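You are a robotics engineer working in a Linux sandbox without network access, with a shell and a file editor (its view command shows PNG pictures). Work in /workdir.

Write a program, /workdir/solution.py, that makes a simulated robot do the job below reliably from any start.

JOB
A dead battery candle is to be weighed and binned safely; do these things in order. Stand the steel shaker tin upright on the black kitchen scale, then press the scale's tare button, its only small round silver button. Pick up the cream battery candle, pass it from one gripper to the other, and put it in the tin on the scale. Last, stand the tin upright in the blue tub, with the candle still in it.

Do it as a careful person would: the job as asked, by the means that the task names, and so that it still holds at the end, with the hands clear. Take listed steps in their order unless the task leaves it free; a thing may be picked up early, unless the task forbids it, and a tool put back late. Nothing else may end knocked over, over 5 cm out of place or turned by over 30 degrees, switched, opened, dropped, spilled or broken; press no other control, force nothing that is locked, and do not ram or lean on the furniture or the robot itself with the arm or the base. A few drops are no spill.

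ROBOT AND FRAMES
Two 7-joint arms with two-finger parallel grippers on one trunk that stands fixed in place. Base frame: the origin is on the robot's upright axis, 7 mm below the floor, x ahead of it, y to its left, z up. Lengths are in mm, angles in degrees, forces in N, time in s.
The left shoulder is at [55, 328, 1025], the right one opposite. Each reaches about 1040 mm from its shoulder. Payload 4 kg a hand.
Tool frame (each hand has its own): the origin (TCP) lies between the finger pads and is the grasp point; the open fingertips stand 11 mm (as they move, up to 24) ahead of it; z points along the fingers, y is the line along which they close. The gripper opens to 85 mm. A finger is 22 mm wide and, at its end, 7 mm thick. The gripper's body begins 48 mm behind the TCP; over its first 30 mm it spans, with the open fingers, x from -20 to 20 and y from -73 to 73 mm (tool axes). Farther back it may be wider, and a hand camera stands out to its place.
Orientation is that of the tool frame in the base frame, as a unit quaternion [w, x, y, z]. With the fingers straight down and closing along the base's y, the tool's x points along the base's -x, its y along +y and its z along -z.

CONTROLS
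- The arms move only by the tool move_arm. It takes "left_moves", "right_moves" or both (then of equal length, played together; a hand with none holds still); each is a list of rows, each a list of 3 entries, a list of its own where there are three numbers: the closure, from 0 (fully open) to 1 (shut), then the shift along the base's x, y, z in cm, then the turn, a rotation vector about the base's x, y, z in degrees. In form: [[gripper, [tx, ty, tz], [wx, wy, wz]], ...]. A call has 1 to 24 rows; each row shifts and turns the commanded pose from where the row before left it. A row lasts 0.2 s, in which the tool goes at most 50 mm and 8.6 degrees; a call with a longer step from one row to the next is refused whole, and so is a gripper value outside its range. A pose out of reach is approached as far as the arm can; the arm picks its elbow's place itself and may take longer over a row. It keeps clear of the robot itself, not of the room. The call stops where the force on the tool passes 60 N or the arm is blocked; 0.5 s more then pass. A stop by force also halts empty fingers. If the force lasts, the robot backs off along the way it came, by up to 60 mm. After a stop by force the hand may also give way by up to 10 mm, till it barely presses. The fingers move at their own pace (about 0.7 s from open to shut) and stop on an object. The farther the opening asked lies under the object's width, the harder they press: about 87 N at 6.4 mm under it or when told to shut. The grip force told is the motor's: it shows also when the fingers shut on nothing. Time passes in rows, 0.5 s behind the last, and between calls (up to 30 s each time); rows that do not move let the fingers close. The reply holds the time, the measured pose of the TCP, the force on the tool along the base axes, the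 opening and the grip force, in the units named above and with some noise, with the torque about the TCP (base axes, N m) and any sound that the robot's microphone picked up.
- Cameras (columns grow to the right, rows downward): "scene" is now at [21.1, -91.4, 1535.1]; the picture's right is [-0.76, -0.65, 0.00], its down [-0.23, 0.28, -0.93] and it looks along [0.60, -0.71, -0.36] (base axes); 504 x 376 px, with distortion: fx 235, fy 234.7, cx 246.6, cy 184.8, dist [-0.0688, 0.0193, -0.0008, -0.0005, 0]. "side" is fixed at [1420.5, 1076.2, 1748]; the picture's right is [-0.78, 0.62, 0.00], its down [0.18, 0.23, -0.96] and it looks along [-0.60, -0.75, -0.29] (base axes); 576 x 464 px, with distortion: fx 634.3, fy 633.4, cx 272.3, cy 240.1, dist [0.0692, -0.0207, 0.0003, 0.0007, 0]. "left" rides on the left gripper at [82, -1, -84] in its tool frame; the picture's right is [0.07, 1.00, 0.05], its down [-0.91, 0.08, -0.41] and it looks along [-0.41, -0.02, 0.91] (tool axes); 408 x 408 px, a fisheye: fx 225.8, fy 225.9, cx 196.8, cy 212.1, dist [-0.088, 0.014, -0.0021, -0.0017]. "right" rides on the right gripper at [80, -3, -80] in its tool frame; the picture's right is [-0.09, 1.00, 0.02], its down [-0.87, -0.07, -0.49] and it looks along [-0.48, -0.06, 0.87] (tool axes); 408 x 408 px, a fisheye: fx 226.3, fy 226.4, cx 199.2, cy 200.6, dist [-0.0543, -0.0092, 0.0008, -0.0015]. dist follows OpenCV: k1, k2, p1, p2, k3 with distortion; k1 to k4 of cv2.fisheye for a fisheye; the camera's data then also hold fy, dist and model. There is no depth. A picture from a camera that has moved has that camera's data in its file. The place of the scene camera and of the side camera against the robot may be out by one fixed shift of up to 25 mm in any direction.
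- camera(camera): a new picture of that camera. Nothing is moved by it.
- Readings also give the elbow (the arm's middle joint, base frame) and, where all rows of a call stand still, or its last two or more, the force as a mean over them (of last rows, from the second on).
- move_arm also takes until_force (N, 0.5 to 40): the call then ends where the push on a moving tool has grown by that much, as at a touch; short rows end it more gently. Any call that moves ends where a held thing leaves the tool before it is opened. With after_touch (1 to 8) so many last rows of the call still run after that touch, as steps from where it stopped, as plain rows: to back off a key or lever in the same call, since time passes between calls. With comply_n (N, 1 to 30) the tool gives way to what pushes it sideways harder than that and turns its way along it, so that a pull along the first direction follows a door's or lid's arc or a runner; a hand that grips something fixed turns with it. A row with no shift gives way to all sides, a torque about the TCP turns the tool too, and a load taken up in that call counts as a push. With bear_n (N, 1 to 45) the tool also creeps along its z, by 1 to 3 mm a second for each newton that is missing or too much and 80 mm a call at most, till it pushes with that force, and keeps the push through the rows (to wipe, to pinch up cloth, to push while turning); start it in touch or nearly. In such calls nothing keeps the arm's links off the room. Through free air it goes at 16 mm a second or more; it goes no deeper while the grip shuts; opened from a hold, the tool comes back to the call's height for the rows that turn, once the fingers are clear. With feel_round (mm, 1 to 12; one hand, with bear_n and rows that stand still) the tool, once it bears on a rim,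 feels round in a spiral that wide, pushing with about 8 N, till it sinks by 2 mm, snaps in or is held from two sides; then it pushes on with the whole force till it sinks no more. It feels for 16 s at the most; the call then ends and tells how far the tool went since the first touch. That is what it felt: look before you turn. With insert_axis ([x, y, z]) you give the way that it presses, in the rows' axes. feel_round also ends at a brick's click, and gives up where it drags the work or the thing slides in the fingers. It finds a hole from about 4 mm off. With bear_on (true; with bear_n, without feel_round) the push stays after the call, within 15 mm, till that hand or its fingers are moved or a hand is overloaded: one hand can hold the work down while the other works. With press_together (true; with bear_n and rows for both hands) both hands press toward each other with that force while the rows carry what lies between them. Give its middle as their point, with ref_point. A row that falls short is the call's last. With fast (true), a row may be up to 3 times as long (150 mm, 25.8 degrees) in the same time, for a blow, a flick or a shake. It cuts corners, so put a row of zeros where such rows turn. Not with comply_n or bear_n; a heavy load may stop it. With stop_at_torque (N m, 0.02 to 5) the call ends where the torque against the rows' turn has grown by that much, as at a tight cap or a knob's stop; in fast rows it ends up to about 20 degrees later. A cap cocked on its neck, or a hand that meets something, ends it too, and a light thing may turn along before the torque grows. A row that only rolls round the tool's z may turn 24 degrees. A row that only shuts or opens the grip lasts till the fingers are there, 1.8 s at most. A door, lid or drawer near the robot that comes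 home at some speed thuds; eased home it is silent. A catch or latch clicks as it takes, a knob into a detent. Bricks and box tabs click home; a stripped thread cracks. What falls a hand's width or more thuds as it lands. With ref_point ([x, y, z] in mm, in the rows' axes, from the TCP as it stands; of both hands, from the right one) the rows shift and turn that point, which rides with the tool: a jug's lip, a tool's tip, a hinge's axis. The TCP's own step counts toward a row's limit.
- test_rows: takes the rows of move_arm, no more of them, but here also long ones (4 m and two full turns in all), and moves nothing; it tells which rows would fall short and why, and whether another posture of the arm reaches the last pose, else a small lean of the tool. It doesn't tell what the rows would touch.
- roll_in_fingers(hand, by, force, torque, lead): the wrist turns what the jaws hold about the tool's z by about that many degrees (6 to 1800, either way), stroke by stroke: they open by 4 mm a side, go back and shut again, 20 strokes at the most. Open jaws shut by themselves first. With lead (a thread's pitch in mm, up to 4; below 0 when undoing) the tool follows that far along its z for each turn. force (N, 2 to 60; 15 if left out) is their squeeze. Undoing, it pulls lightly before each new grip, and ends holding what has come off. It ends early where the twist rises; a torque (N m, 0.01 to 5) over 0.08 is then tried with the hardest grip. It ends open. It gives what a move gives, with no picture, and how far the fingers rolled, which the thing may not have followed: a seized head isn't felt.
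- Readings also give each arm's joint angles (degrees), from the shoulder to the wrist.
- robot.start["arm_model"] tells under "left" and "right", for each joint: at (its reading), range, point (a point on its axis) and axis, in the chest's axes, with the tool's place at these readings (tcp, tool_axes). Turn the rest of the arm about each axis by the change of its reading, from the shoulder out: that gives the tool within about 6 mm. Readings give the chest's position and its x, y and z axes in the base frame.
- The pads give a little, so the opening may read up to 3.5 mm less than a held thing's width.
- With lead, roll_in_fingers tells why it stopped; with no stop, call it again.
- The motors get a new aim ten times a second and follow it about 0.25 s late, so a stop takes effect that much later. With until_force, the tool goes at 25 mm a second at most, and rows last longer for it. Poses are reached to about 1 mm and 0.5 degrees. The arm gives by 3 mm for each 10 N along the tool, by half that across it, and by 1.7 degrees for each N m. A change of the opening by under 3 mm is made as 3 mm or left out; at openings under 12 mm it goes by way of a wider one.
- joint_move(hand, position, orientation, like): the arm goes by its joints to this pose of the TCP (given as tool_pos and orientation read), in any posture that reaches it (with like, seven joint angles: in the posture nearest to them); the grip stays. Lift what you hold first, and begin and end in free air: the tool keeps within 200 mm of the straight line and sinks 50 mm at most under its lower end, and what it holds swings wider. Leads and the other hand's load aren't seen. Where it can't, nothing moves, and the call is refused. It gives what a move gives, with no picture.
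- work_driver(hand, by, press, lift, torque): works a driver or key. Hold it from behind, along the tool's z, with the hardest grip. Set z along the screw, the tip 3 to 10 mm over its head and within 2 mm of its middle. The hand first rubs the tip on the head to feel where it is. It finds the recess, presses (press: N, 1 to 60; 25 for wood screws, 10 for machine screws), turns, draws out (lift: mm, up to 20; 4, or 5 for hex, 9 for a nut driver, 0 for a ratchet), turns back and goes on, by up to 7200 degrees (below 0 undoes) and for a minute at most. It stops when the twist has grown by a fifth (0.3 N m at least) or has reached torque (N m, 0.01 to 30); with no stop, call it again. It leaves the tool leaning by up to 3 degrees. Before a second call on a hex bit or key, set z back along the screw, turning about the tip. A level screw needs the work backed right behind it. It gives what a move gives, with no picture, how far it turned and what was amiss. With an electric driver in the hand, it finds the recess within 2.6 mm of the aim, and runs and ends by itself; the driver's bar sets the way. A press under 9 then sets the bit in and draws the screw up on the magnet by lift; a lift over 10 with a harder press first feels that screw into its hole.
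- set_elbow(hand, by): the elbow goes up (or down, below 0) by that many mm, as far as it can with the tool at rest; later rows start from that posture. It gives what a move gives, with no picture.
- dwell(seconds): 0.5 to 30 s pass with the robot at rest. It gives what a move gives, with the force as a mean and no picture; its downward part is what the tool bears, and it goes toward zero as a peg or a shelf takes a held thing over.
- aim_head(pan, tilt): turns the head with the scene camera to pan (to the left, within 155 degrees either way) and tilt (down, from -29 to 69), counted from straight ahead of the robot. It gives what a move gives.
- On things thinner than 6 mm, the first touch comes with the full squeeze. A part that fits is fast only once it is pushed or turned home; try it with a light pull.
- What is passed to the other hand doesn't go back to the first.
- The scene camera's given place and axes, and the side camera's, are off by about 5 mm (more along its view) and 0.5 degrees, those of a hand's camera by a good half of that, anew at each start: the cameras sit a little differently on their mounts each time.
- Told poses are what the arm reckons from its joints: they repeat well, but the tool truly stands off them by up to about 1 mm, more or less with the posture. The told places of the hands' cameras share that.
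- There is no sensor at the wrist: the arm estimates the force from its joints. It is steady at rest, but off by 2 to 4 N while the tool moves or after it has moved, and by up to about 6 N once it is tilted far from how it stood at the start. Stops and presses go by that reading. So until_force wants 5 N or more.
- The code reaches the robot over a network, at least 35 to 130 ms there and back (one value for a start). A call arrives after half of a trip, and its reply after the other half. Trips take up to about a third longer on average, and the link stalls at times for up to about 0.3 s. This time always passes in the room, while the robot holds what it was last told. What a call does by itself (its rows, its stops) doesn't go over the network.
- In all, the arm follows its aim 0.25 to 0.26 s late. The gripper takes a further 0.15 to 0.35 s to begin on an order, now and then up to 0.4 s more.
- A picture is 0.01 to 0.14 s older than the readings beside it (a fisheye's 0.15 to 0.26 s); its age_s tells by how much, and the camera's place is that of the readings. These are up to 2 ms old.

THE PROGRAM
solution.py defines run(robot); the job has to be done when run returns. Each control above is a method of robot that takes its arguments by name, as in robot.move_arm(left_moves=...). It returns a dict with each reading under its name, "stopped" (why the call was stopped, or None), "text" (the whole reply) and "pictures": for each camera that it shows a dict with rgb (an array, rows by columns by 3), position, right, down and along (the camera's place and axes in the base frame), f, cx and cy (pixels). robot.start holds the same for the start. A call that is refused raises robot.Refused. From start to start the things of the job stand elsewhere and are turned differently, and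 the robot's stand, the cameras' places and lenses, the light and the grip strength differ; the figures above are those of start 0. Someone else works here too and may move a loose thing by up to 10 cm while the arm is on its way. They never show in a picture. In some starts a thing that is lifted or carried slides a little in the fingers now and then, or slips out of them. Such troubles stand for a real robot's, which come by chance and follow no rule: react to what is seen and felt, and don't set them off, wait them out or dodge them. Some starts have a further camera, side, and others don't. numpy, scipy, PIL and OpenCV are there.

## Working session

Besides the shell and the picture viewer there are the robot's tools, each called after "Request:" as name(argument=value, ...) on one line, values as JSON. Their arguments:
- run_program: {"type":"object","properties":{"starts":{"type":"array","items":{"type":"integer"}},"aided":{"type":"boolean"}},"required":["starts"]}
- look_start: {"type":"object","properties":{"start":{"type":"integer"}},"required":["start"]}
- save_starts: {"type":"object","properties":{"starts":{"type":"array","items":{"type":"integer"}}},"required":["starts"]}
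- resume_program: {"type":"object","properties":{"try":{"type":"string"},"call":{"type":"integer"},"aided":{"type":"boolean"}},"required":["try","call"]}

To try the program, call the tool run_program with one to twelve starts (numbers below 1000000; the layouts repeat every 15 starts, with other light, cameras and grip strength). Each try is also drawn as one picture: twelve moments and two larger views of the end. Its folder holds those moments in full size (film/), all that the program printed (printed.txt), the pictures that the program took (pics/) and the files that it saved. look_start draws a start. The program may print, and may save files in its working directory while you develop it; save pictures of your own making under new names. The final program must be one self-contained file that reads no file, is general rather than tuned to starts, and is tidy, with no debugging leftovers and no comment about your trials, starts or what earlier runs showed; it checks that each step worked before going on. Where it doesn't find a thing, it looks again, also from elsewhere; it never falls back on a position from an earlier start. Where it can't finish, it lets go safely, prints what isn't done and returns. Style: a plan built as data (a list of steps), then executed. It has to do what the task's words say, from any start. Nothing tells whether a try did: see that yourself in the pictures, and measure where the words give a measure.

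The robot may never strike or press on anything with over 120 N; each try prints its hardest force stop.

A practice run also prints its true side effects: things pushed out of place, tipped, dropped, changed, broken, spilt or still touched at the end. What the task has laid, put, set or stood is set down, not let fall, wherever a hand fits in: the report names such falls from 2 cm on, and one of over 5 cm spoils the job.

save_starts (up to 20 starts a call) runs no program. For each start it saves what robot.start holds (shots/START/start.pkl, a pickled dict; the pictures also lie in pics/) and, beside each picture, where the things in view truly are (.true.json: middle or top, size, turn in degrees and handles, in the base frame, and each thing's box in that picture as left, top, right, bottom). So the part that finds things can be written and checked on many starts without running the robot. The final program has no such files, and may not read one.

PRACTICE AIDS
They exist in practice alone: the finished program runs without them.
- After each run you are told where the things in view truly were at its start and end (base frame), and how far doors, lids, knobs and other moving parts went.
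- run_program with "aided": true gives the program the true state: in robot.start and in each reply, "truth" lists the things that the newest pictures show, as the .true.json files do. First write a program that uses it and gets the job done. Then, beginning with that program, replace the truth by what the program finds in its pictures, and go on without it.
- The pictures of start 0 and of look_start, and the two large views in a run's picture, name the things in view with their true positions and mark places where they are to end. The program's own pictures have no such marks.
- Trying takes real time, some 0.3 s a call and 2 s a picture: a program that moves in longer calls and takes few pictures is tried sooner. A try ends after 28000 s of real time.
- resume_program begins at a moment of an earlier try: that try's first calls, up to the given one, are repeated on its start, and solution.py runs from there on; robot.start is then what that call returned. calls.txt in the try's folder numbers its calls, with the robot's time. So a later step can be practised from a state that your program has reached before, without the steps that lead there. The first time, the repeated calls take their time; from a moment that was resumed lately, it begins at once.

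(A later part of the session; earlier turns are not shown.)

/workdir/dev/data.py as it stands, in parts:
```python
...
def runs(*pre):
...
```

View /workdir/v/s.png

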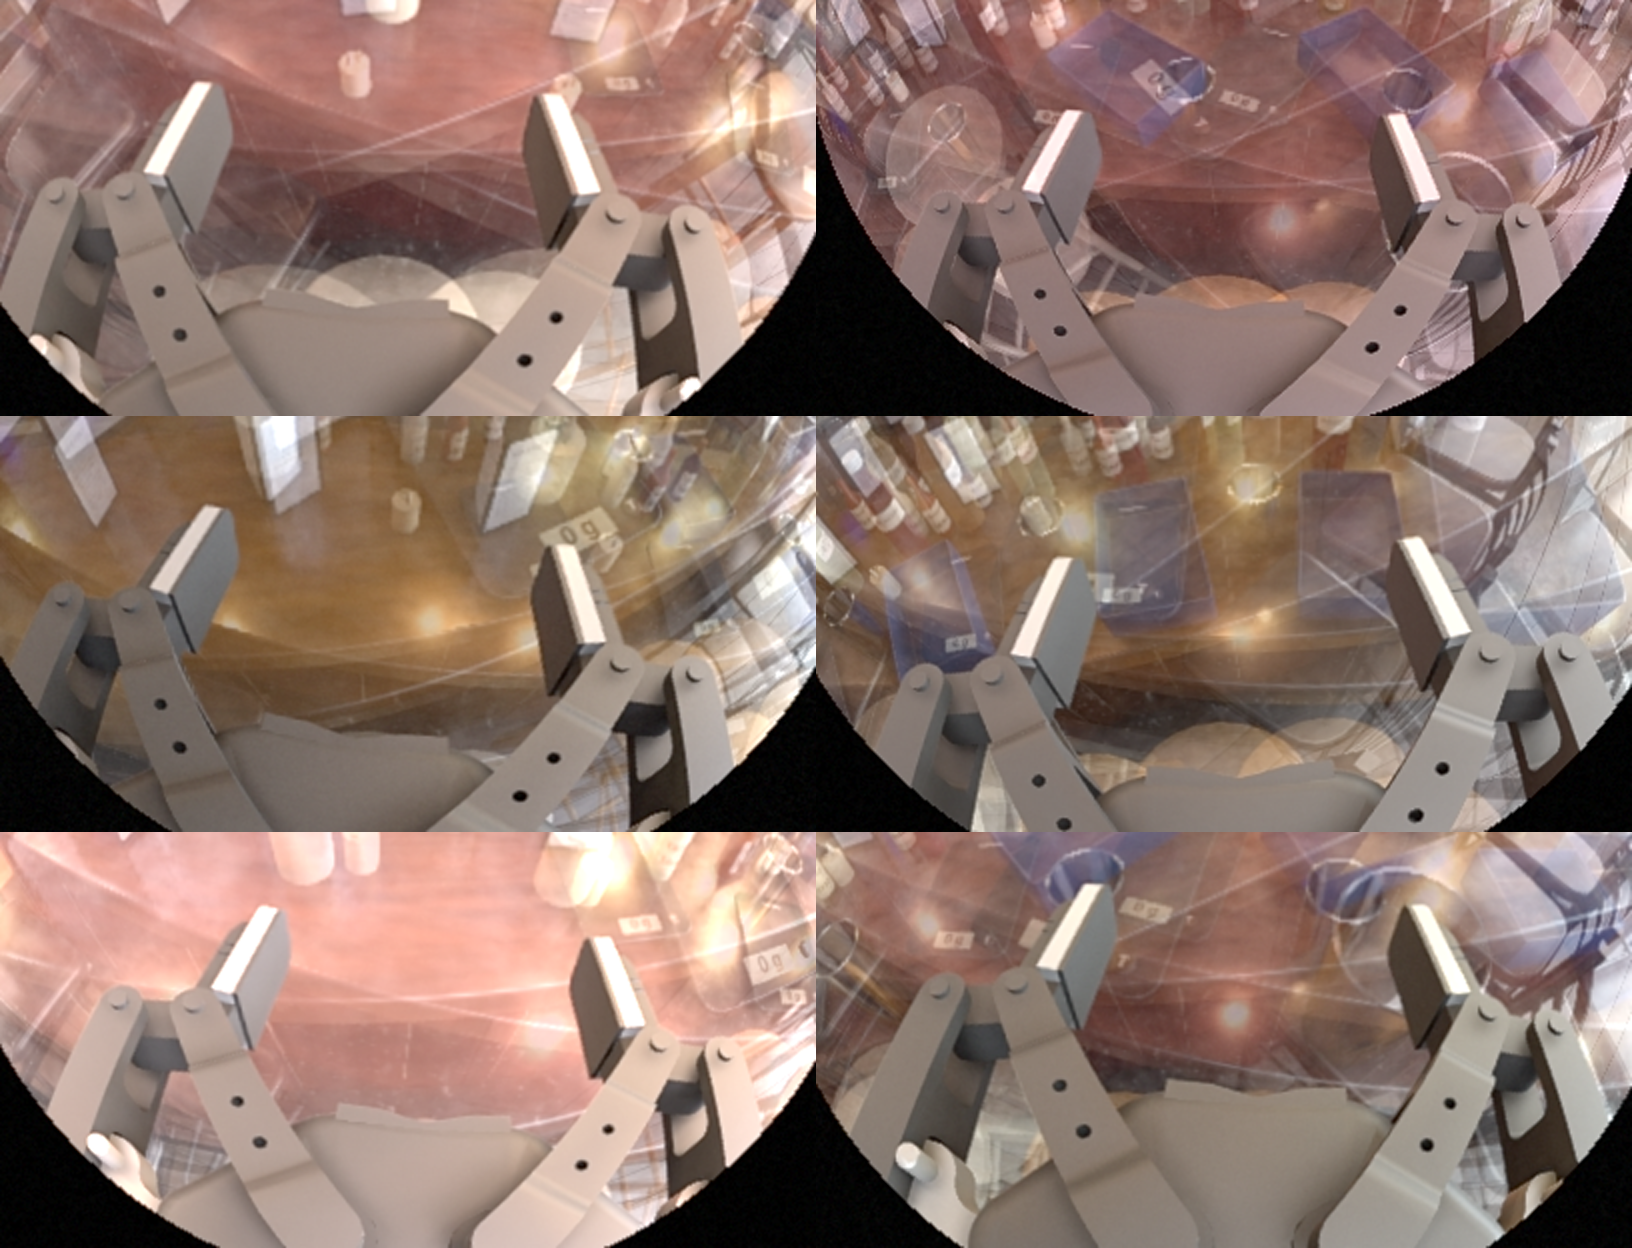

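```bash
cd /workdir; ls; ls dev; ls runs 2>/dev/null | head -50; cat dev/lib0.py; cat dev/aided4.py
```

```text
dev
pics
runs
shots
solution.py
start0
v
aided1.py
aided2.py
aided3.py
aided4.py
cam.py
data.py
events.py
grip_geom.py
iksim.py
kin.py
lib0.py
sheet.py
slides.py
summ.py
002_start6
003_start6
004_start6
005_start6
006_start0
006_start1
006_start2
007_start0
007_start10
007_start3
007_start4
007_start5
007_start7
007_start8
007_start9
008_start11
008_start12
008_start13
008_start14
008_start16
008_start17
008_start21
008_start24
import numpy as np, time, pickle
from scipy.spatial.transform import Rotation as Rot
np.set_printoptions(precision=1,suppress=True,linewidth=150)
SH={'left':np.array([60,330,1025.]),'right':np.array([60,-330,1025.])}
def frame(yaw,pitch,roll=0):
    y,p=np.radians([yaw,pitch])
    z=np.array([np.cos(y)*np.cos(p),np.sin(y)*np.cos(p),-np.sin(p)])
    yy=np.array([np.sin(y),-np.cos(y),0]);x=np.cross(yy,z)
    return np.c_[x,yy,z]@Rot.from_euler('z',roll,degrees=True).as_matrix()
class B:
    def __init__(s,robot):
        s.r=robot;s.last=robot.start;s.T={};s.g={h:1-robot.start[h+'_opening']/85 if robot.start[h+'_grasp_force']<5 else 1 for h in SH};s.note(robot.start)
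        s.g={h:float(np.clip(v,0,1)) for h,v in s.g.items()}
    def note(s,r):
        if 'left_tool_pos' in r:s.last=r
        tr=r.get('truth')
        if tr:
            for t in (tr['things'] if isinstance(tr,dict) else tr): s.T[t['name']]=t
        return r
    def pose(s,h):
        return np.array(s.last[h+'_tool_pos']),Rot.from_quat(s.last[h+'_orientation'],scalar_first=True).as_matrix()
    def show(s,h,tag=''):
        r=s.last
        print(tag,h,'t',r['t'],r[h+'_tool_pos'],'q',r[h+'_joint angles'],'F',r[h+'_contact_force'],'op',r[h+'_opening'],r[h+'_grasp_force'],'el',r[h+'_elbow'],r['stopped'],list(r.get('pictures',{})))
    def jm(s,h,p,R,like):
        r=s.note(s.r.joint_move(hand=h,position=[float(v) for v in p],orientation=Rot.from_matrix(R).as_quat(scalar_first=True).tolist(),like=[float(v) for v in like]));s.show(h,'jm');return r
    def go(s,h,p,R=None,g=None,step=45,**kw):
        p0,R0=s.pose(h)
        if R is None:R=R0
        if g is not None:s.g[h]=g
        d=np.array(p)-p0;w=Rot.from_matrix(R@R0.T).as_rotvec(degrees=True)
        n=int(max(1,np.ceil(np.linalg.norm(d)/step),np.ceil(np.linalg.norm(w)/8)))
        rows=[[s.g[h],(d/n/10).tolist(),(w/n).tolist()]]*n
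        while rows:
            t0=time.time()
            r=s.note(s.r.move_arm(**{h+'_moves':rows[:24]},**kw));rows=rows[24:]
            s.show(h,'go %.1fs'%(time.time()-t0))
            if r['stopped']:break
        print('    err',s.pose(h)[0]-p,Rot.from_matrix(R@s.pose(h)[1].T).as_rotvec(degrees=True))
        return r
    def grip(s,h,g):
        s.g[h]=g
        r=s.note(s.r.move_arm(**{h+'_moves':[[g,[0,0,0],[0,0,0]]]*2}));s.show(h,'grip');return r
def az(h,p): return np.degrees(np.arctan2(p[1]-SH[h][1],p[0]-SH[h][0]))
def dirv(y): return np.array([np.cos(np.radians(y)),np.sin(np.radians(y)),0])
def maxpitch(h,p,yaw,lim=722,top=80):
    for a in range(top,-1,-1):
        if np.linalg.norm(np.array(p)-309.5*frame(yaw,a)[:,2]-SH[h])<lim:return a
    return 0
UP=np.array([0,0,1.])
class B2(B):
    def __init__(s,robot):
        super().__init__(robot);s.shots=[]
    def state(s):
        o=[]
        for n in('small shaker tin','battery candle','kitchen scale pan','blue tub'):
            t=s.T.get(n)
            if t:o.append('%s%s/%s'%(n[-3:],[int(v) for v in t.get('centre',t.get('top'))],t.get('tilt','')))
        return ' '.join(o)
    def show(s,h,tag=''):
        r=s.last
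        extra=[l for l in r['text'].split('\n') if not l.startswith(('left_','right_','chest','head p','t:','left joints','right joints'))]
        print(tag,h[0],r['t'],r[h+'_tool_pos'],'q',[int(v) for v in r[h+'_joint angles']],'F',r[h+'_contact_force'],'op',r[h+'_opening'],r[h+'_grasp_force'],'ez',int(r[h+'_elbow'][2]),r['stopped'] or '',extra or '','|',s.state())
    def go(s,h,p,R=None,g=None,step=45,fix=True,**kw):
        p0,R0=s.pose(h)
        if R is None:R=R0
        if g is not None:s.g[h]=g
        d=np.array(p)-p0;w=Rot.from_matrix(R@R0.T).as_rotvec(degrees=True)
        n=int(max(1,np.ceil(np.linalg.norm(d)/step),np.ceil(np.linalg.norm(w)/8*45/max(step,25))))
        rows=[[s.g[h],(d/n/10).tolist(),(w/n).tolist()]]*n
        while rows:
            r=s.note(s.r.move_arm(**{h+'_moves':rows[:24]},**kw));rows=rows[24:]
            s.show(h,'go e%.1f'%np.linalg.norm(s.pose(h)[0]-p))
            if r['stopped']:break
        if fix and not kw and not r['stopped'] and np.linalg.norm(s.pose(h)[0]-p)>2.5:
            s.note(s.r.dwell(seconds=.5));s.show(h,'  dwell e%.1f'%np.linalg.norm(s.pose(h)[0]-p))
            if np.linalg.norm(s.pose(h)[0]-p)>2:return s.go(h,p,R,fix=False)
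        return r
    def up(s,h):
        p,R=s.pose(h);w=p-309.5*R[:,2]-SH[h];d=np.linalg.norm(w)
        top=SH[h][2]+420.8*np.sin(np.arcsin(w[2]/d)+np.arccos(min(1,(420.8**2+d*d-314.4**2)/(2*420.8*d))))
        e=top-s.last[h+'_elbow'][2]
        if e>25:
            s.note(s.r.set_elbow(hand=h,by=float(e)));s.show(h,'ELBOW %.0f moved %.1f'%(e,np.linalg.norm(s.pose(h)[0]-p)))
    def pic(s,c,tag):
        r=s.note(s.r.camera(camera=c));s.shots.append(dict(tag=tag,cam=c,pic=r['pictures'][c],truth=r['truth'],read={k:v for k,v in s.last.items() if k not in('pictures','truth','text')}))
        print('PIC',len(s.shots)-1,tag,'|',s.state())
def view(b,h,p,a): b.go(h,p,frame(az(h,p),a));b.up(h)
def reach(h,p,R): return np.linalg.norm(np.array(p)-309.5*R[:,2]-SH[h])
class Lost(Exception):pass
def run(robot):
    b=B2(robot);pic=b.pic
    def C(n): t=b.T[n];return np.array(t.get('centre',t.get('top')))
    def held(h):
        if b.last[h+'_opening']<20:
            print('LOST');b.note(robot.dwell(seconds=2))
            for c in('scene','left','right','side'):pic(c,'lost')
            raise Lost
    try:
        pan=robot.start['head pan, tilt'][0]
        for h in('right','left'):
            yaw=pan
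            p=SH[h]+dirv(yaw)*520;p[2]=1380
            r=b.jm(h,p,frame(yaw,15),[yaw if h=='right' else -yaw,-15,0,100,0,15,0])
        for c in('scene','left','right'):pic(c,'ready')
        for h,dy in(('left',20),('left',0),('right',-25),('right',20)):
            p=SH[h]+dirv(pan+dy)*520;p[2]=1380;b.go(h,p,frame(pan+dy,15))
            if dy:pic(h,'sweep')
        h='right'
        c=C('kitchen scale pan');y=az(h,c)
        view(b,h,c-dirv(y+25)*220+UP*170,20);pic(h,'scale far')
        b.go(h,c-dirv(y)*170+UP*160,frame(y,35));pic(h,'scale near')
        def move_tin(goalf,pm,lift,fr):
            def tin():
                t=b.T['small shaker tin'];H=t['size'][2];c=C('small shaker tin');c[2]=t['foot_top_z'][0]+fr*H
                return c,H,az(h,c)
            c,H,y=tin();g=goalf()+UP*fr*H;yg=az(h,g)
            a=min(pm,maxpitch(h,c+UP*15,y,726),maxpitch(h,g+UP*lift,yg,726));print('pitch',a)
            view(b,h,c-dirv(y+25)*170+UP*110,20);pic(h,'tin side')
            view(b,h,c-dirv(y-25)*170+UP*110,20);pic(h,'tin side')
            c,H,y=tin()
            b.go(h,c-dirv(y)*120+UP*50,frame(y,a));b.up(h);pic(h,'tin near')
            c,H,y=tin()
            b.go(h,c-dirv(y)*70+UP*20,frame(y,a));pic(h,'tin near2')
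            c2,H,y=tin()
            if np.linalg.norm(c-c2)>3:
                c=c2;b.go(h,c-dirv(y)*70+UP*20,frame(y,a));pic(h,'tin near2')
            b.go(h,c,step=15);pic(h,'tin around')
            b.grip(h,1);pic(h,'tin gripped');held(h)
            b.go(h,c+UP*15,step=10);held(h)
            m=c-dirv(y)*30;m[2]=g[2]+lift
            b.go(h,m,step=20);pic(h,'tin lifted');held(h)
            b.go(h,(m+g+UP*lift)/2,frame((y+yg)/2,a),step=20);pic(h,'tin mid');pic('scene','tin mid');pic('left','tin mid');held(h)
            g=goalf()+UP*fr*H
            b.go(h,g+UP*lift,frame(yg,a),step=20);pic(h,'tin over');held(h)
            b.go(h,g-UP*20,step=8,until_force=8);pic(h,'tin down');held(h)
            b.grip(h,0)
            b.go(h,g-dirv(yg)*80+UP*70,step=20);pic(h,'tin left')
        def pang():
            c=C('kitchen scale pan');return c-dirv(az('right',c))*15
        move_tin(pang,25,15,.64)
        k=C('kitchen scale tare button')+UP;y=az(h,k)
        a=maxpitch(h,k+UP*50,y,top=50);R=frame(y,a);off=R@np.array([-11,0,24.]);print('pitch',a)
        b.go(h,k-off+UP*50-dirv(y)*50,R);pic(h,'button open')
        b.grip(h,1);pic(h,'button shut')
        k=C('kitchen scale tare button')+UP
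        b.go(h,k-off+UP*15,R)
        r=b.go(h,k-off-UP*15,R,step=2,until_force=15);pic(h,'button pressed');print(b.T['kitchen scale tare button'])
        b.go(h,k-off+UP*15,R)
        b.go(h,k-off+UP*50-dirv(y)*50,R,g=0);pic(h,'button after')
        b.note(robot.dwell(seconds=1));pic(h,'button after2')
        p=SH[h]+dirv(y-10)*560;p[2]=k[2]+200
        b.go(h,p,frame(y-10,20),g=0)
        h='left'
        t=b.T['battery candle'];c=C('battery candle');z0=t['foot_top_z'][0];c[2]=z0+18;y=az(h,c);R=frame(y,21)
        if reach(h,c-R[:,2]*10,R)>731:
            print('unreachable');h='right';y=az(h,c);R=frame(y,21)
        view(b,h,c-dirv(y+25)*190+UP*130,20);pic(h,'candle side')
        view(b,h,c-dirv(y-25)*190+UP*130,20);pic(h,'candle side')
        c[:2]=C('battery candle')[:2]
        b.go(h,c-dirv(y)*110+UP*50,R);pic(h,'candle near')
        c[:2]=C('battery candle')[:2]
        b.go(h,c-dirv(y)*60+UP*15,R);pic(h,'candle near2')
        c[:2]=C('battery candle')[:2]
        if h=='right':return
        b.go(h,c-R[:,2]*10,R,step=15);pic(h,'candle around')
        b.grip(h,1);pic(h,'candle gripped');held(h)
        b.go(h,c-R[:,2]*10+UP*35,R,step=10);pic(h,'candle lifted');held(h)
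        tin=C('small shaker tin');tin[2]=b.T['small shaker tin']['foot_top_z'][1];yt=az('right',tin)
        ai=maxpitch('right',tin+UP*5-dirv(yt)*10,yt,728,top=45);aR=min(45,max(ai,40));print('pitch',ai,aR)
        k=C('kitchen scale tare button');e=k+np.array([-10,90,0]) if abs(pan)<40 else c+np.array([-40,40,0])
        for f in np.linspace(0,1,21):
            m=c+f*(e-c);m[2]=z0+35
            sc,yl=min((max(reach('left',m+UP*18,frame(yl,21)),reach('right',m+UP*60,frame(yl+92,aR))),yl) for yl in range(-110,10,2))
            if sc<725:break
        print('meet',m,f,sc,yl)
        RL=frame(yl,21);RR=frame(yl+92,aR)
        b.go(h,m+UP*18-RL[:,2]*10,RL,step=20);b.up(h);pic(h,'candle meet');held(h)
        h='right';g=m+UP*(38+11/np.cos(np.radians(aR)))-RR[:,2]*10
        D=t['size'][0]
        b.go(h,g-RR[:,2]*60-dirv(az(h,m))*100,RR,g=1-(D+18)/85);pic(h,'meet far')
        b.go(h,g-RR[:,2]*50,RR);pic(h,'meet near')
        b.go(h,g,RR,step=10);pic(h,'meet around');pic('left','meet around')
        b.grip(h,1);pic(h,'meet gripped');pic('left','meet gripped');pic('side','meet gripped')
        b.grip('left',1-(D+14)/85);b.go('left',m+UP*18-RL[:,2]*80,step=15);pic('left','passed');pic(h,'passed');held(h)
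        p=SH['left']+dirv(pan+15)*520;p[2]=1300;b.go('left',p,frame(pan+15,15),g=0)
        p,R=b.pose(h);c=C('battery candle');c[2]=b.T['battery candle']['foot_top_z'][0];off=R.T@(c-p)
        ao=next(a for a in range(ai,-20,-1) if reach(h,tin+UP*15-frame(yt,a)@off,frame(yt,a))<728);print('over pitch',ao)
        Ro=frame(yt,ao);R=frame(yt,ai)
        b.go(h,tin+UP*15-dirv(yt-40)*130-Ro@off,Ro,step=20);b.up(h);pic(h,'carry');held(h)
        tin[:2]=C('small shaker tin')[:2]
        b.go(h,tin+UP*15-Ro@off,Ro,step=20);pic(h,'over');held(h)
        b.go(h,tin-UP*30-R@off,R,step=8);pic(h,'in0')
        b.go(h,tin-UP*38-R@off,R,step=4);pic(h,'in');pic('side','in')
        pass
        b.grip(h,1-(D+8)/85);pic(h,'let go')
        p,R=b.pose(h);b.go(h,p+UP*45-dirv(yt)*20,Ro,step=10)
        b.go(h,p+UP*50-dirv(yt)*100,step=20,g=0);pic(h,'after')
        c=C('blue tub');y=az(h,c);c[2]=z0
        view(b,h,c-dirv(y+20)*200+UP*200,25);pic(h,'tub')
        view(b,h,c-dirv(y-20)*200+UP*200,25);pic(h,'tub')
        def tubg():
            c=C('blue tub');c[2]=z0+5;return c
        move_tin(tubg,30,85,.68)
        p=SH[h]+dirv(y)*520;p[2]=1380;b.go(h,p,frame(y,15));pic(h,'end')
    except Lost: pass
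    finally:
        pickle.dump(b.shots,open('shots.pkl','wb'));print(' '*2500)
```

```bash
cd /workdir; cat dev/cam.py dev/data.py dev/sheet.py dev/kin.py dev/grip_geom.py
```

```text
import numpy as np,cv2
def project(c,P):
    P=np.asarray(P,float);X=(P-c['position'])@np.array([c['right'],c['down'],c['along']]).T
    d=c['dist']
    if c['model']=='fisheye':
        r=np.hypot(X[...,0],X[...,1])+1e-9;t=np.arctan2(r,X[...,2]);t2=t*t
        k=t*(1+t2*(d[0]+t2*(d[1]+t2*(d[2]+t2*d[3]))))/r;x,y=X[...,0]*k,X[...,1]*k
    else:
        a,b=X[...,0]/X[...,2],X[...,1]/X[...,2];r2=a*a+b*b;k=1+r2*(d[0]+r2*(d[1]+r2*d[4]))
        x=a*k+2*d[2]*a*b+d[3]*(r2+2*a*a);y=b*k+d[2]*(r2+2*b*b)+2*d[3]*a*b
    return np.stack([c['f']*x+c['cx'],c['fy']*y+c['cy']],-1)
def ray(c,uv):
    K=np.array([[c['f'],0,c['cx']],[0,c['fy'],c['cy']],[0,0,1]]);uv=np.array(uv,float).reshape(-1,1,2)
    n=(cv2.fisheye.undistortPoints if c['model']=='fisheye' else cv2.undistortPoints)(uv,K,np.array(c['dist'],float))[:,0]
    d=np.c_[n,np.ones(len(n))]@np.array([c['right'],c['down'],c['along']]);return d/np.linalg.norm(d,axis=1)[:,None]
def tri(obs):
    A=np.zeros((3,3));b=np.zeros(3)
    for c,uv in obs:
        d=ray(c,uv)[0];M=np.eye(3)-np.outer(d,d);A+=M;b+=M@c['position']
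    return np.linalg.solve(A,b)
import glob,pickle,numpy as np
def runs(*pre):
    for f in sorted(sum([glob.glob(f'runs/{a}*/shots.pkl') for a in (pre or('006_start1','006_start2','007','008'))],[])):
        S=pickle.load(open(f,'rb'));T={}
        for s in S:
            for t in s['truth']:
                if t['name']=='blue tub' and 'top' not in t:
                    t=dict(t,top=t['centre'][:2]+[t['foot_top_z'][0]+4.5],size=[t['size'][0]-13,t['size'][1]-13])
                T[t['name']]=t
            s['T']=dict(T)
        for s in S:
            for k,v in T.items():s['T'].setdefault(k,v)
        yield f[5:-10],S
import sys,pickle,glob
from PIL import Image,ImageDraw
def sheet(items,out,cols=4,size=408):
    rows=(len(items)+cols-1)//cols
    im=Image.new('RGB',(cols*size,rows*size))
    for j,(t,a) in enumerate(items):
        p=Image.fromarray(a);s=size/max(p.size);p=p.resize((int(p.size[0]*s),int(p.size[1]*s)),Image.BICUBIC)
        ImageDraw.Draw(p).text((2,2),t,fill=(255,255,0));im.paste(p,((j%cols)*size,(j//cols)*size))
    im.save(out)
if __name__=='__main__':
    S=pickle.load(open(glob.glob(f'runs/{sys.argv[1]}*/shots.pkl')[0],'rb'))
    idx=eval(sys.argv[2]);cols=int(sys.argv[3]) if len(sys.argv)>3 else 4;size=int(sys.argv[4]) if len(sys.argv)>4 else 408
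    sheet([(f"{i} {S[i]['tag']}",S[i]['pic']['rgb']) for i in idx],'v/s.png',cols,size)
import pickle,numpy as np
from scipy.spatial.transform import Rotation as Rot
np.set_printoptions(precision=2,suppress=True,linewidth=150)
def fk(m,q):
    R=np.eye(3);t=np.zeros(3);P=[];A=[]
    for p,a,q0,qi in zip(m['point'],m['axis'],m['at'],q):
        p=np.array(p);a=np.array(a)/np.linalg.norm(a)
        P.append(R@p+t);A.append(R@a)
        Ri=Rot.from_rotvec(a*np.radians(qi-q0)).as_matrix()
        t=R@(p-Ri@p)+t;R=R@Ri
    return R@np.array(m['tcp'])+t,R@np.array(m['tool_axes']).T,np.array(P),np.array(A)
if __name__=='__main__':
  for i in (0,9):
    s=pickle.load(open(f'shots/{i}/start.pkl','rb'))
    for h in('left','right'):
        m=s['arm_model'][h]
        for q in ([0]*7,[0,0,0,90,0,15,0]):
            p,R,P,A=fk(m,q);print(h,q,p,'\n',R.T.ravel())
            if i==0 and not any(q):print(np.c_[P,A])
  for i in range(20):
    s=pickle.load(open(f'shots/{i}/start.pkl','rb'))
    print(i,s['left_joint angles'],s['left_orientation'],s['right_orientation'])
    for h in('left','right'):
        c=s['pictures'][h];R=Rot.from_quat(s[h+'_orientation'],scalar_first=True).as_matrix()
        print('    ',R.T@(c['position']-s[h+'_tool_pos']),R.T@c['along'],c['f'],c['rgb'].shape,end='')
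    print(s['pictures']['scene']['f'],s['pictures']['scene']['rgb'].shape)
import numpy as np,sys
sys.path.insert(0,'dev')
from lib0 import frame,dirv,UP
def parts(w):
    # capsules in (y,z) extruded along x; z measured from the fingertip
    dy=37-(85-w)/2;dz=np.sqrt(57.5**2-dy**2);h=w/2
    J=np.array([h+7.5,-44.5]);K=np.array([h+25.5,-51.]);S=J-[dy,dz]
    return [((h+3.7,-2),(h+3.7,-36),3.9,11),((h+9,-22),(h+10,-40),6,8),(J,K,6.5,13.5),(J,S,6,19.5),(K,(h+22,-51-48),6,13.5),((0,S[1]),(30,S[1]),14,30),((0,S[1]-30),(0,S[1]-200),40,40)]
def pts(w):
    out=[]
    for a,b,r,x in parts(w):
        a=np.array(a,float);b=np.array(b,float)
        for t in np.linspace(0,1,int(min(np.linalg.norm(b-a),60)/3)+2):
            for an in np.arange(0,6.28,.785):
                c=a+t*(b-a)+r*np.array([np.cos(an),np.sin(an)])
                for xx in(-x,0,x):
                    out+= [(xx,c[0],c[1]),(xx,-c[0],c[1])]
    return np.array(out)
def sdf(P,w):
    q=np.c_[abs(P[:,1]),P[:,2]];best=1e9
    for a,b,r,x in parts(w):
        a=np.array(a,float);b=np.array(b,float)
        t=np.clip((q-a)@(b-a)/((b-a)@(b-a)),0,1)
        d=np.linalg.norm(q-a-t[:,None]*(b-a),axis=1)-r;e=abs(P[:,0])-x
        best=np.minimum(best,np.hypot(np.maximum(d,0),np.maximum(e,0))+np.minimum(np.maximum(d,e),0))
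    return best
if __name__=='__main__':
  D=39;P={w:pts(w) for w in(D,D+18)}
  for dL,dR in((12,12),(9,9),(15,12)):
   for aR in(15,25,35,50):
    row=[]
    for sep in(70,80,90,100,110,120,140,160,180):
        RL=frame(0,15);tipL=UP*18+RL[:,2]*dL;RR=frame(sep,aR)
        for hR in np.arange(30,90,1):
            tipR=UP*hR+RR[:,2]*dR
            c=min(sdf((P[wr]@RR.T+tipR-tipL)@RL,wl).min() for wl,wr in((D,D),(D,D+18),(D+14,D)))
            if c>3:break
        row.append(int(hR-11/np.cos(np.radians(aR))))
    print(dL,dR,aR,'lower edge at axis',row)
```

```bash
cd /workdir; python dev/sheet.py 008_start12 "range(0,20)" 5 380; python - <<'E'
import sys;sys.path.insert(0,'dev')
from data import *
for n,S in runs('008_start12'):
    for i,s in enumerate(S):print(i,s['tag'],s['cam'],end='; ')
    print()
    for k,v in S[0]['T'].items():print(v)
E
```

```text
0 ready scene; 1 ready left; 2 ready right; 3 sweep left; 4 sweep right; 5 sweep right; 6 scale far right; 7 scale near right; 8 tin side right; 9 tin side right; 10 tin near right; 11 tin near2 right; 12 tin around right; 13 tin gripped right; 14 tin lifted right; 15 tin mid right; 16 tin mid scene; 17 tin mid left; 18 tin over right; 19 tin down right; 20 tin left right; 21 button open right; 22 button shut right; 23 button pressed right; 24 button after right; 25 button after2 right; 26 candle side left; 27 candle side left; 28 candle near left; 29 candle near2 left; 30 candle around left; 31 candle gripped left; 32 candle lifted left; 33 candle meet left; 34 meet far right; 35 meet near right; 36 meet around right; 37 meet around left; 38 meet gripped right; 39 meet gripped left; 40 meet gripped side; 41 passed left; 42 passed right; 43 carry right; 44 over right; 45 in0 right; 46 in right; 47 in side; 48 let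 go right; 49 after right; 50 tub right; 51 tub right; 52 tin side right; 53 tin side right; 54 tin near right; 55 tin near2 right; 56 tin around right; 57 tin gripped right; 58 tin lifted right; 59 tin mid right; 60 tin mid scene; 61 tin mid left; 62 tin over right; 63 tin down right; 64 tin left right; 65 end right; 
{'name': 'small shaker tin', 'centre': [901.0, -417.0, 1141.0], 'size': [82.0, 82.0, 137.0], 'yaw': 164.0, 'tilt': 0, 'foot_top_z': [1073.0, 1209.0]}
{'name': 'kitchen scale pan', 'top': [890.0, -248.0, 1092.0], 'size': [153.0, 147.0], 'yaw': -76.0}
{'name': 'kitchen scale tare button', 'centre': [799.0, -331.0, 1093.0], 'handles': [[799.0, -331.0, 1094.0]], 'moves': 'slides', 'axis': [0.0, 0.0, -1.0], 'now': -0.0, 'shut_open': [0.0, 2.0]}
{'name': 'battery candle', 'centre': [878.0, 96.0, 1115.0], 'size': [44.0, 44.0, 84.0], 'yaw': 86.0, 'tilt': 0, 'foot_top_z': [1073.0, 1157.0]}
{'name': 'blue tub', 'top': [870.0, -768.0, 1077.0], 'size': [155.0, 239.0], 'yaw': 157.0}
{'name': 'first candle button', 'centre': [888.0, 95.0, 1134.0], 'handles': [[888.0, 95.0, 1138.0]], 'moves': 'slides', 'axis': [0.0, 0.0, -1.0], 'now': -0.0, 'shut_open': [0.0, 3.0]}
{'name': 'kitchen scale', 'centre': [872.0, -252.0, 1082.0], 'size': [178.0, 231.0, 19.0], 'yaw': -76.0, 'tilt': 0, 'foot_top_z': [1073.0, 1092.0]}
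{'name': 'syrup bottle', 'centre': [1190.0, -793.0, 1204.0], 'size': [73.0, 73.0, 262.0], 'yaw': -57.0, 'tilt': 0, 'foot_top_z': [1073.0, 1335.0]}
{'name': 'bitters bottle', 'centre': [1038.0, -155.0, 1151.0], 'size': [44.0, 44.0, 157.0], 'yaw': 9.0, 'tilt': 0, 'foot_top_z': [1073.0, 1230.0]}
{'name': 'three sided menu stand', 'centre': [1030.0, 261.0, 1180.0], 'size': [113.0, 98.0, 215.0], 'yaw': 21.0, 'tilt': 0, 'foot_top_z': [1073.0, 1288.0]}
{'name': 'specials chalkboard', 'centre': [1062.0, -1147.0, 1251.0], 'size': [273.0, 178.0, 356.0], 'yaw': -75.0, 'tilt': 0, 'foot_top_z': [1073.0, 1429.0]}
```

View /workdir/v/s.png

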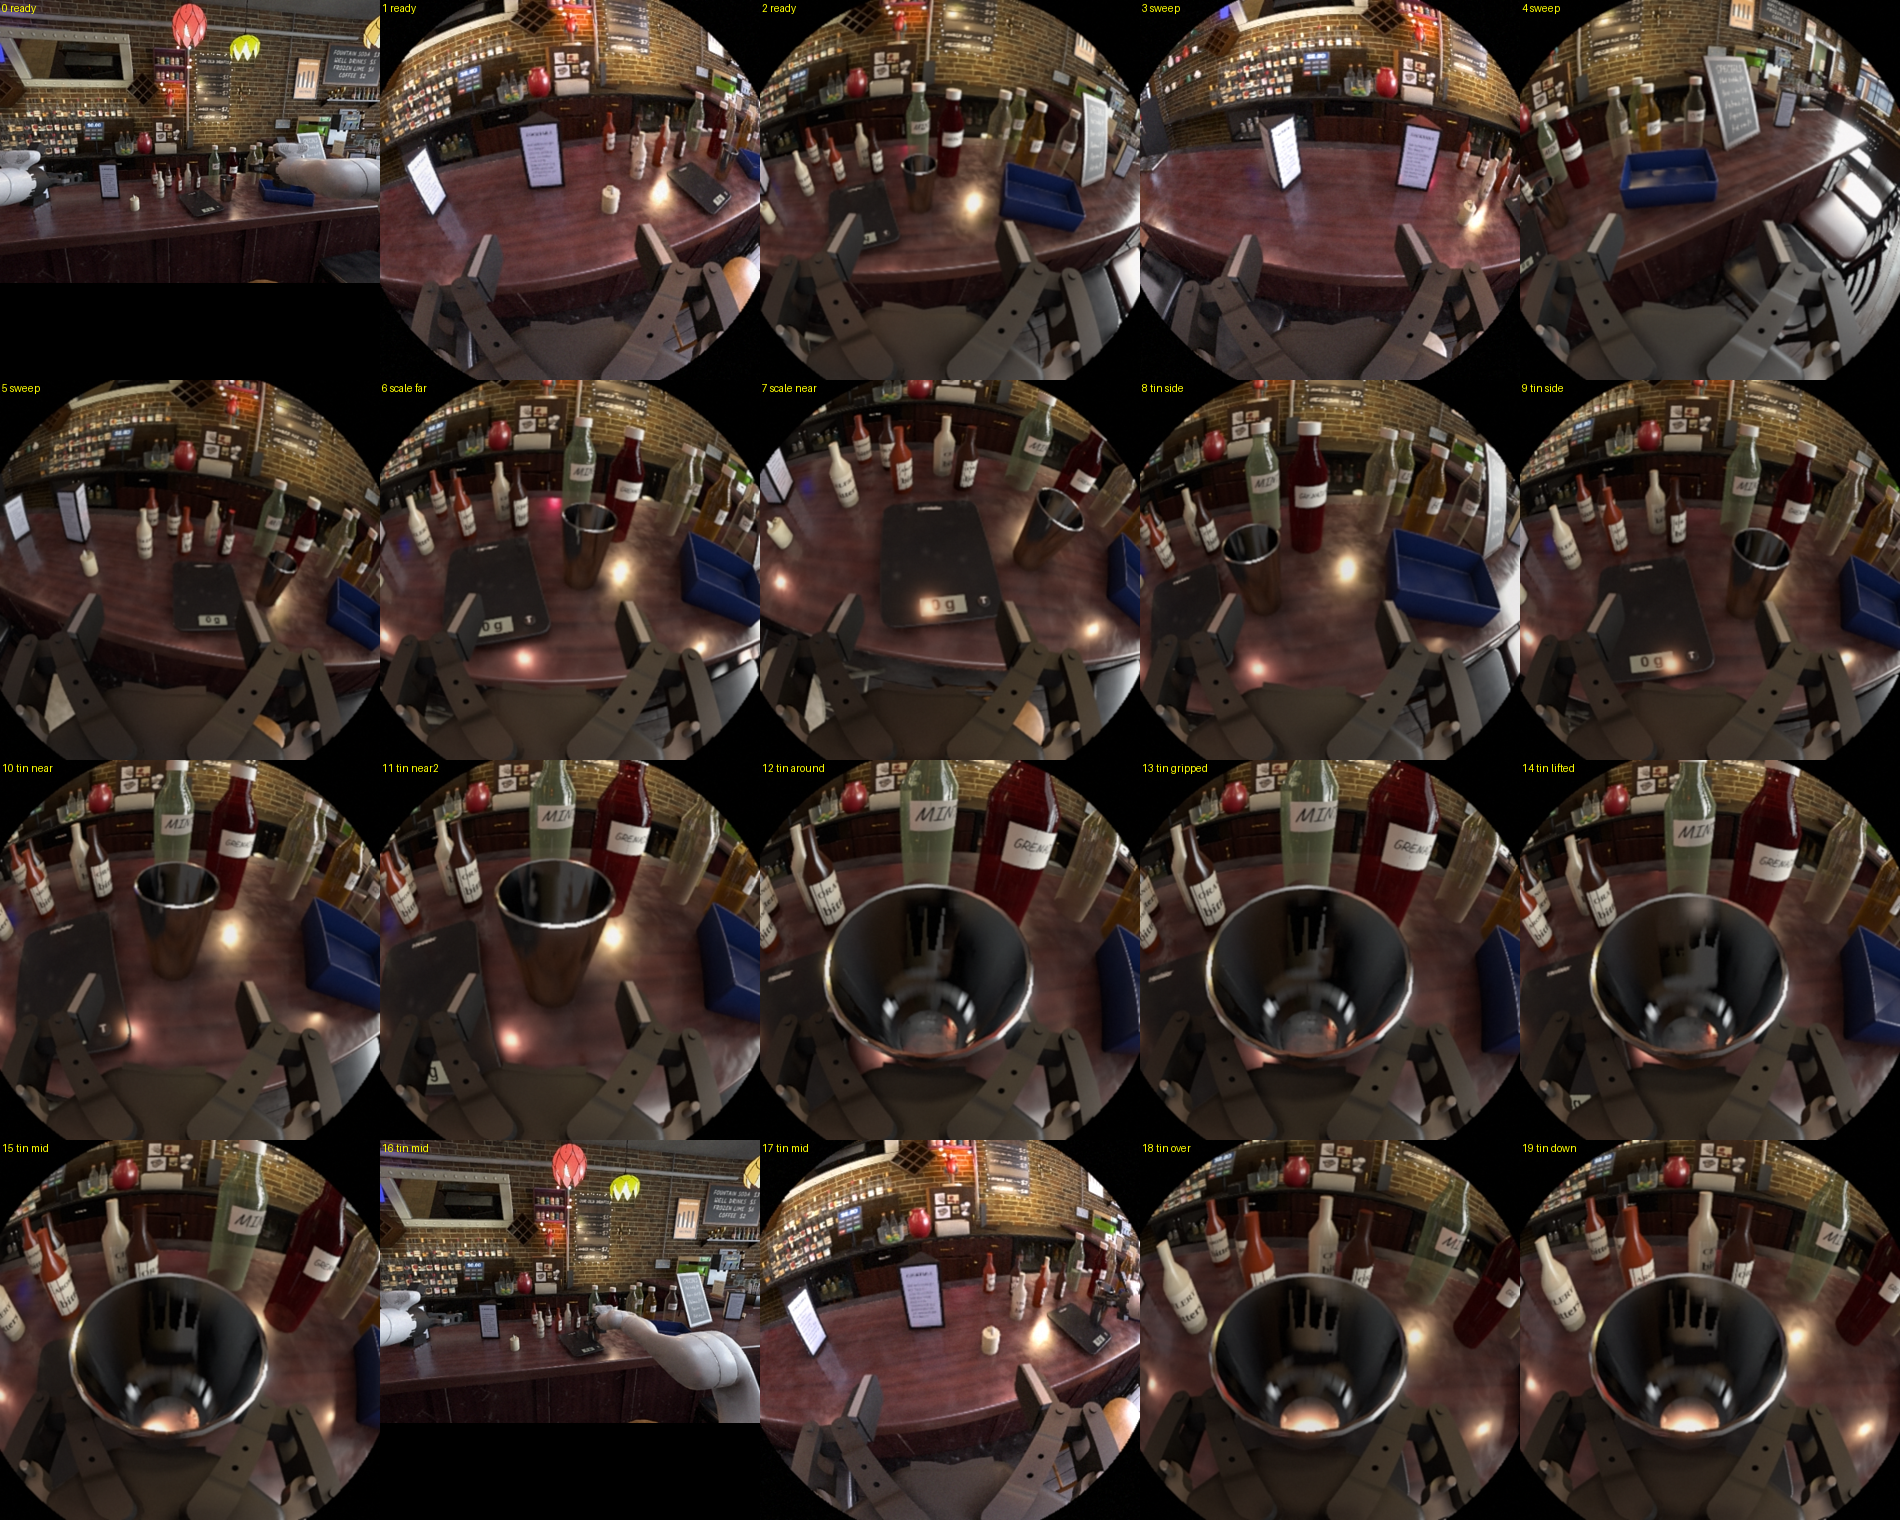

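```bash
cd /workdir; python dev/sheet.py 008_start12 "[20,21,22,23,25,26,28,29,30,31,33,34,35,36,37,39,42,43,44,46,48,49,54,62,64]" 5 380
```

```text
(no output)
```

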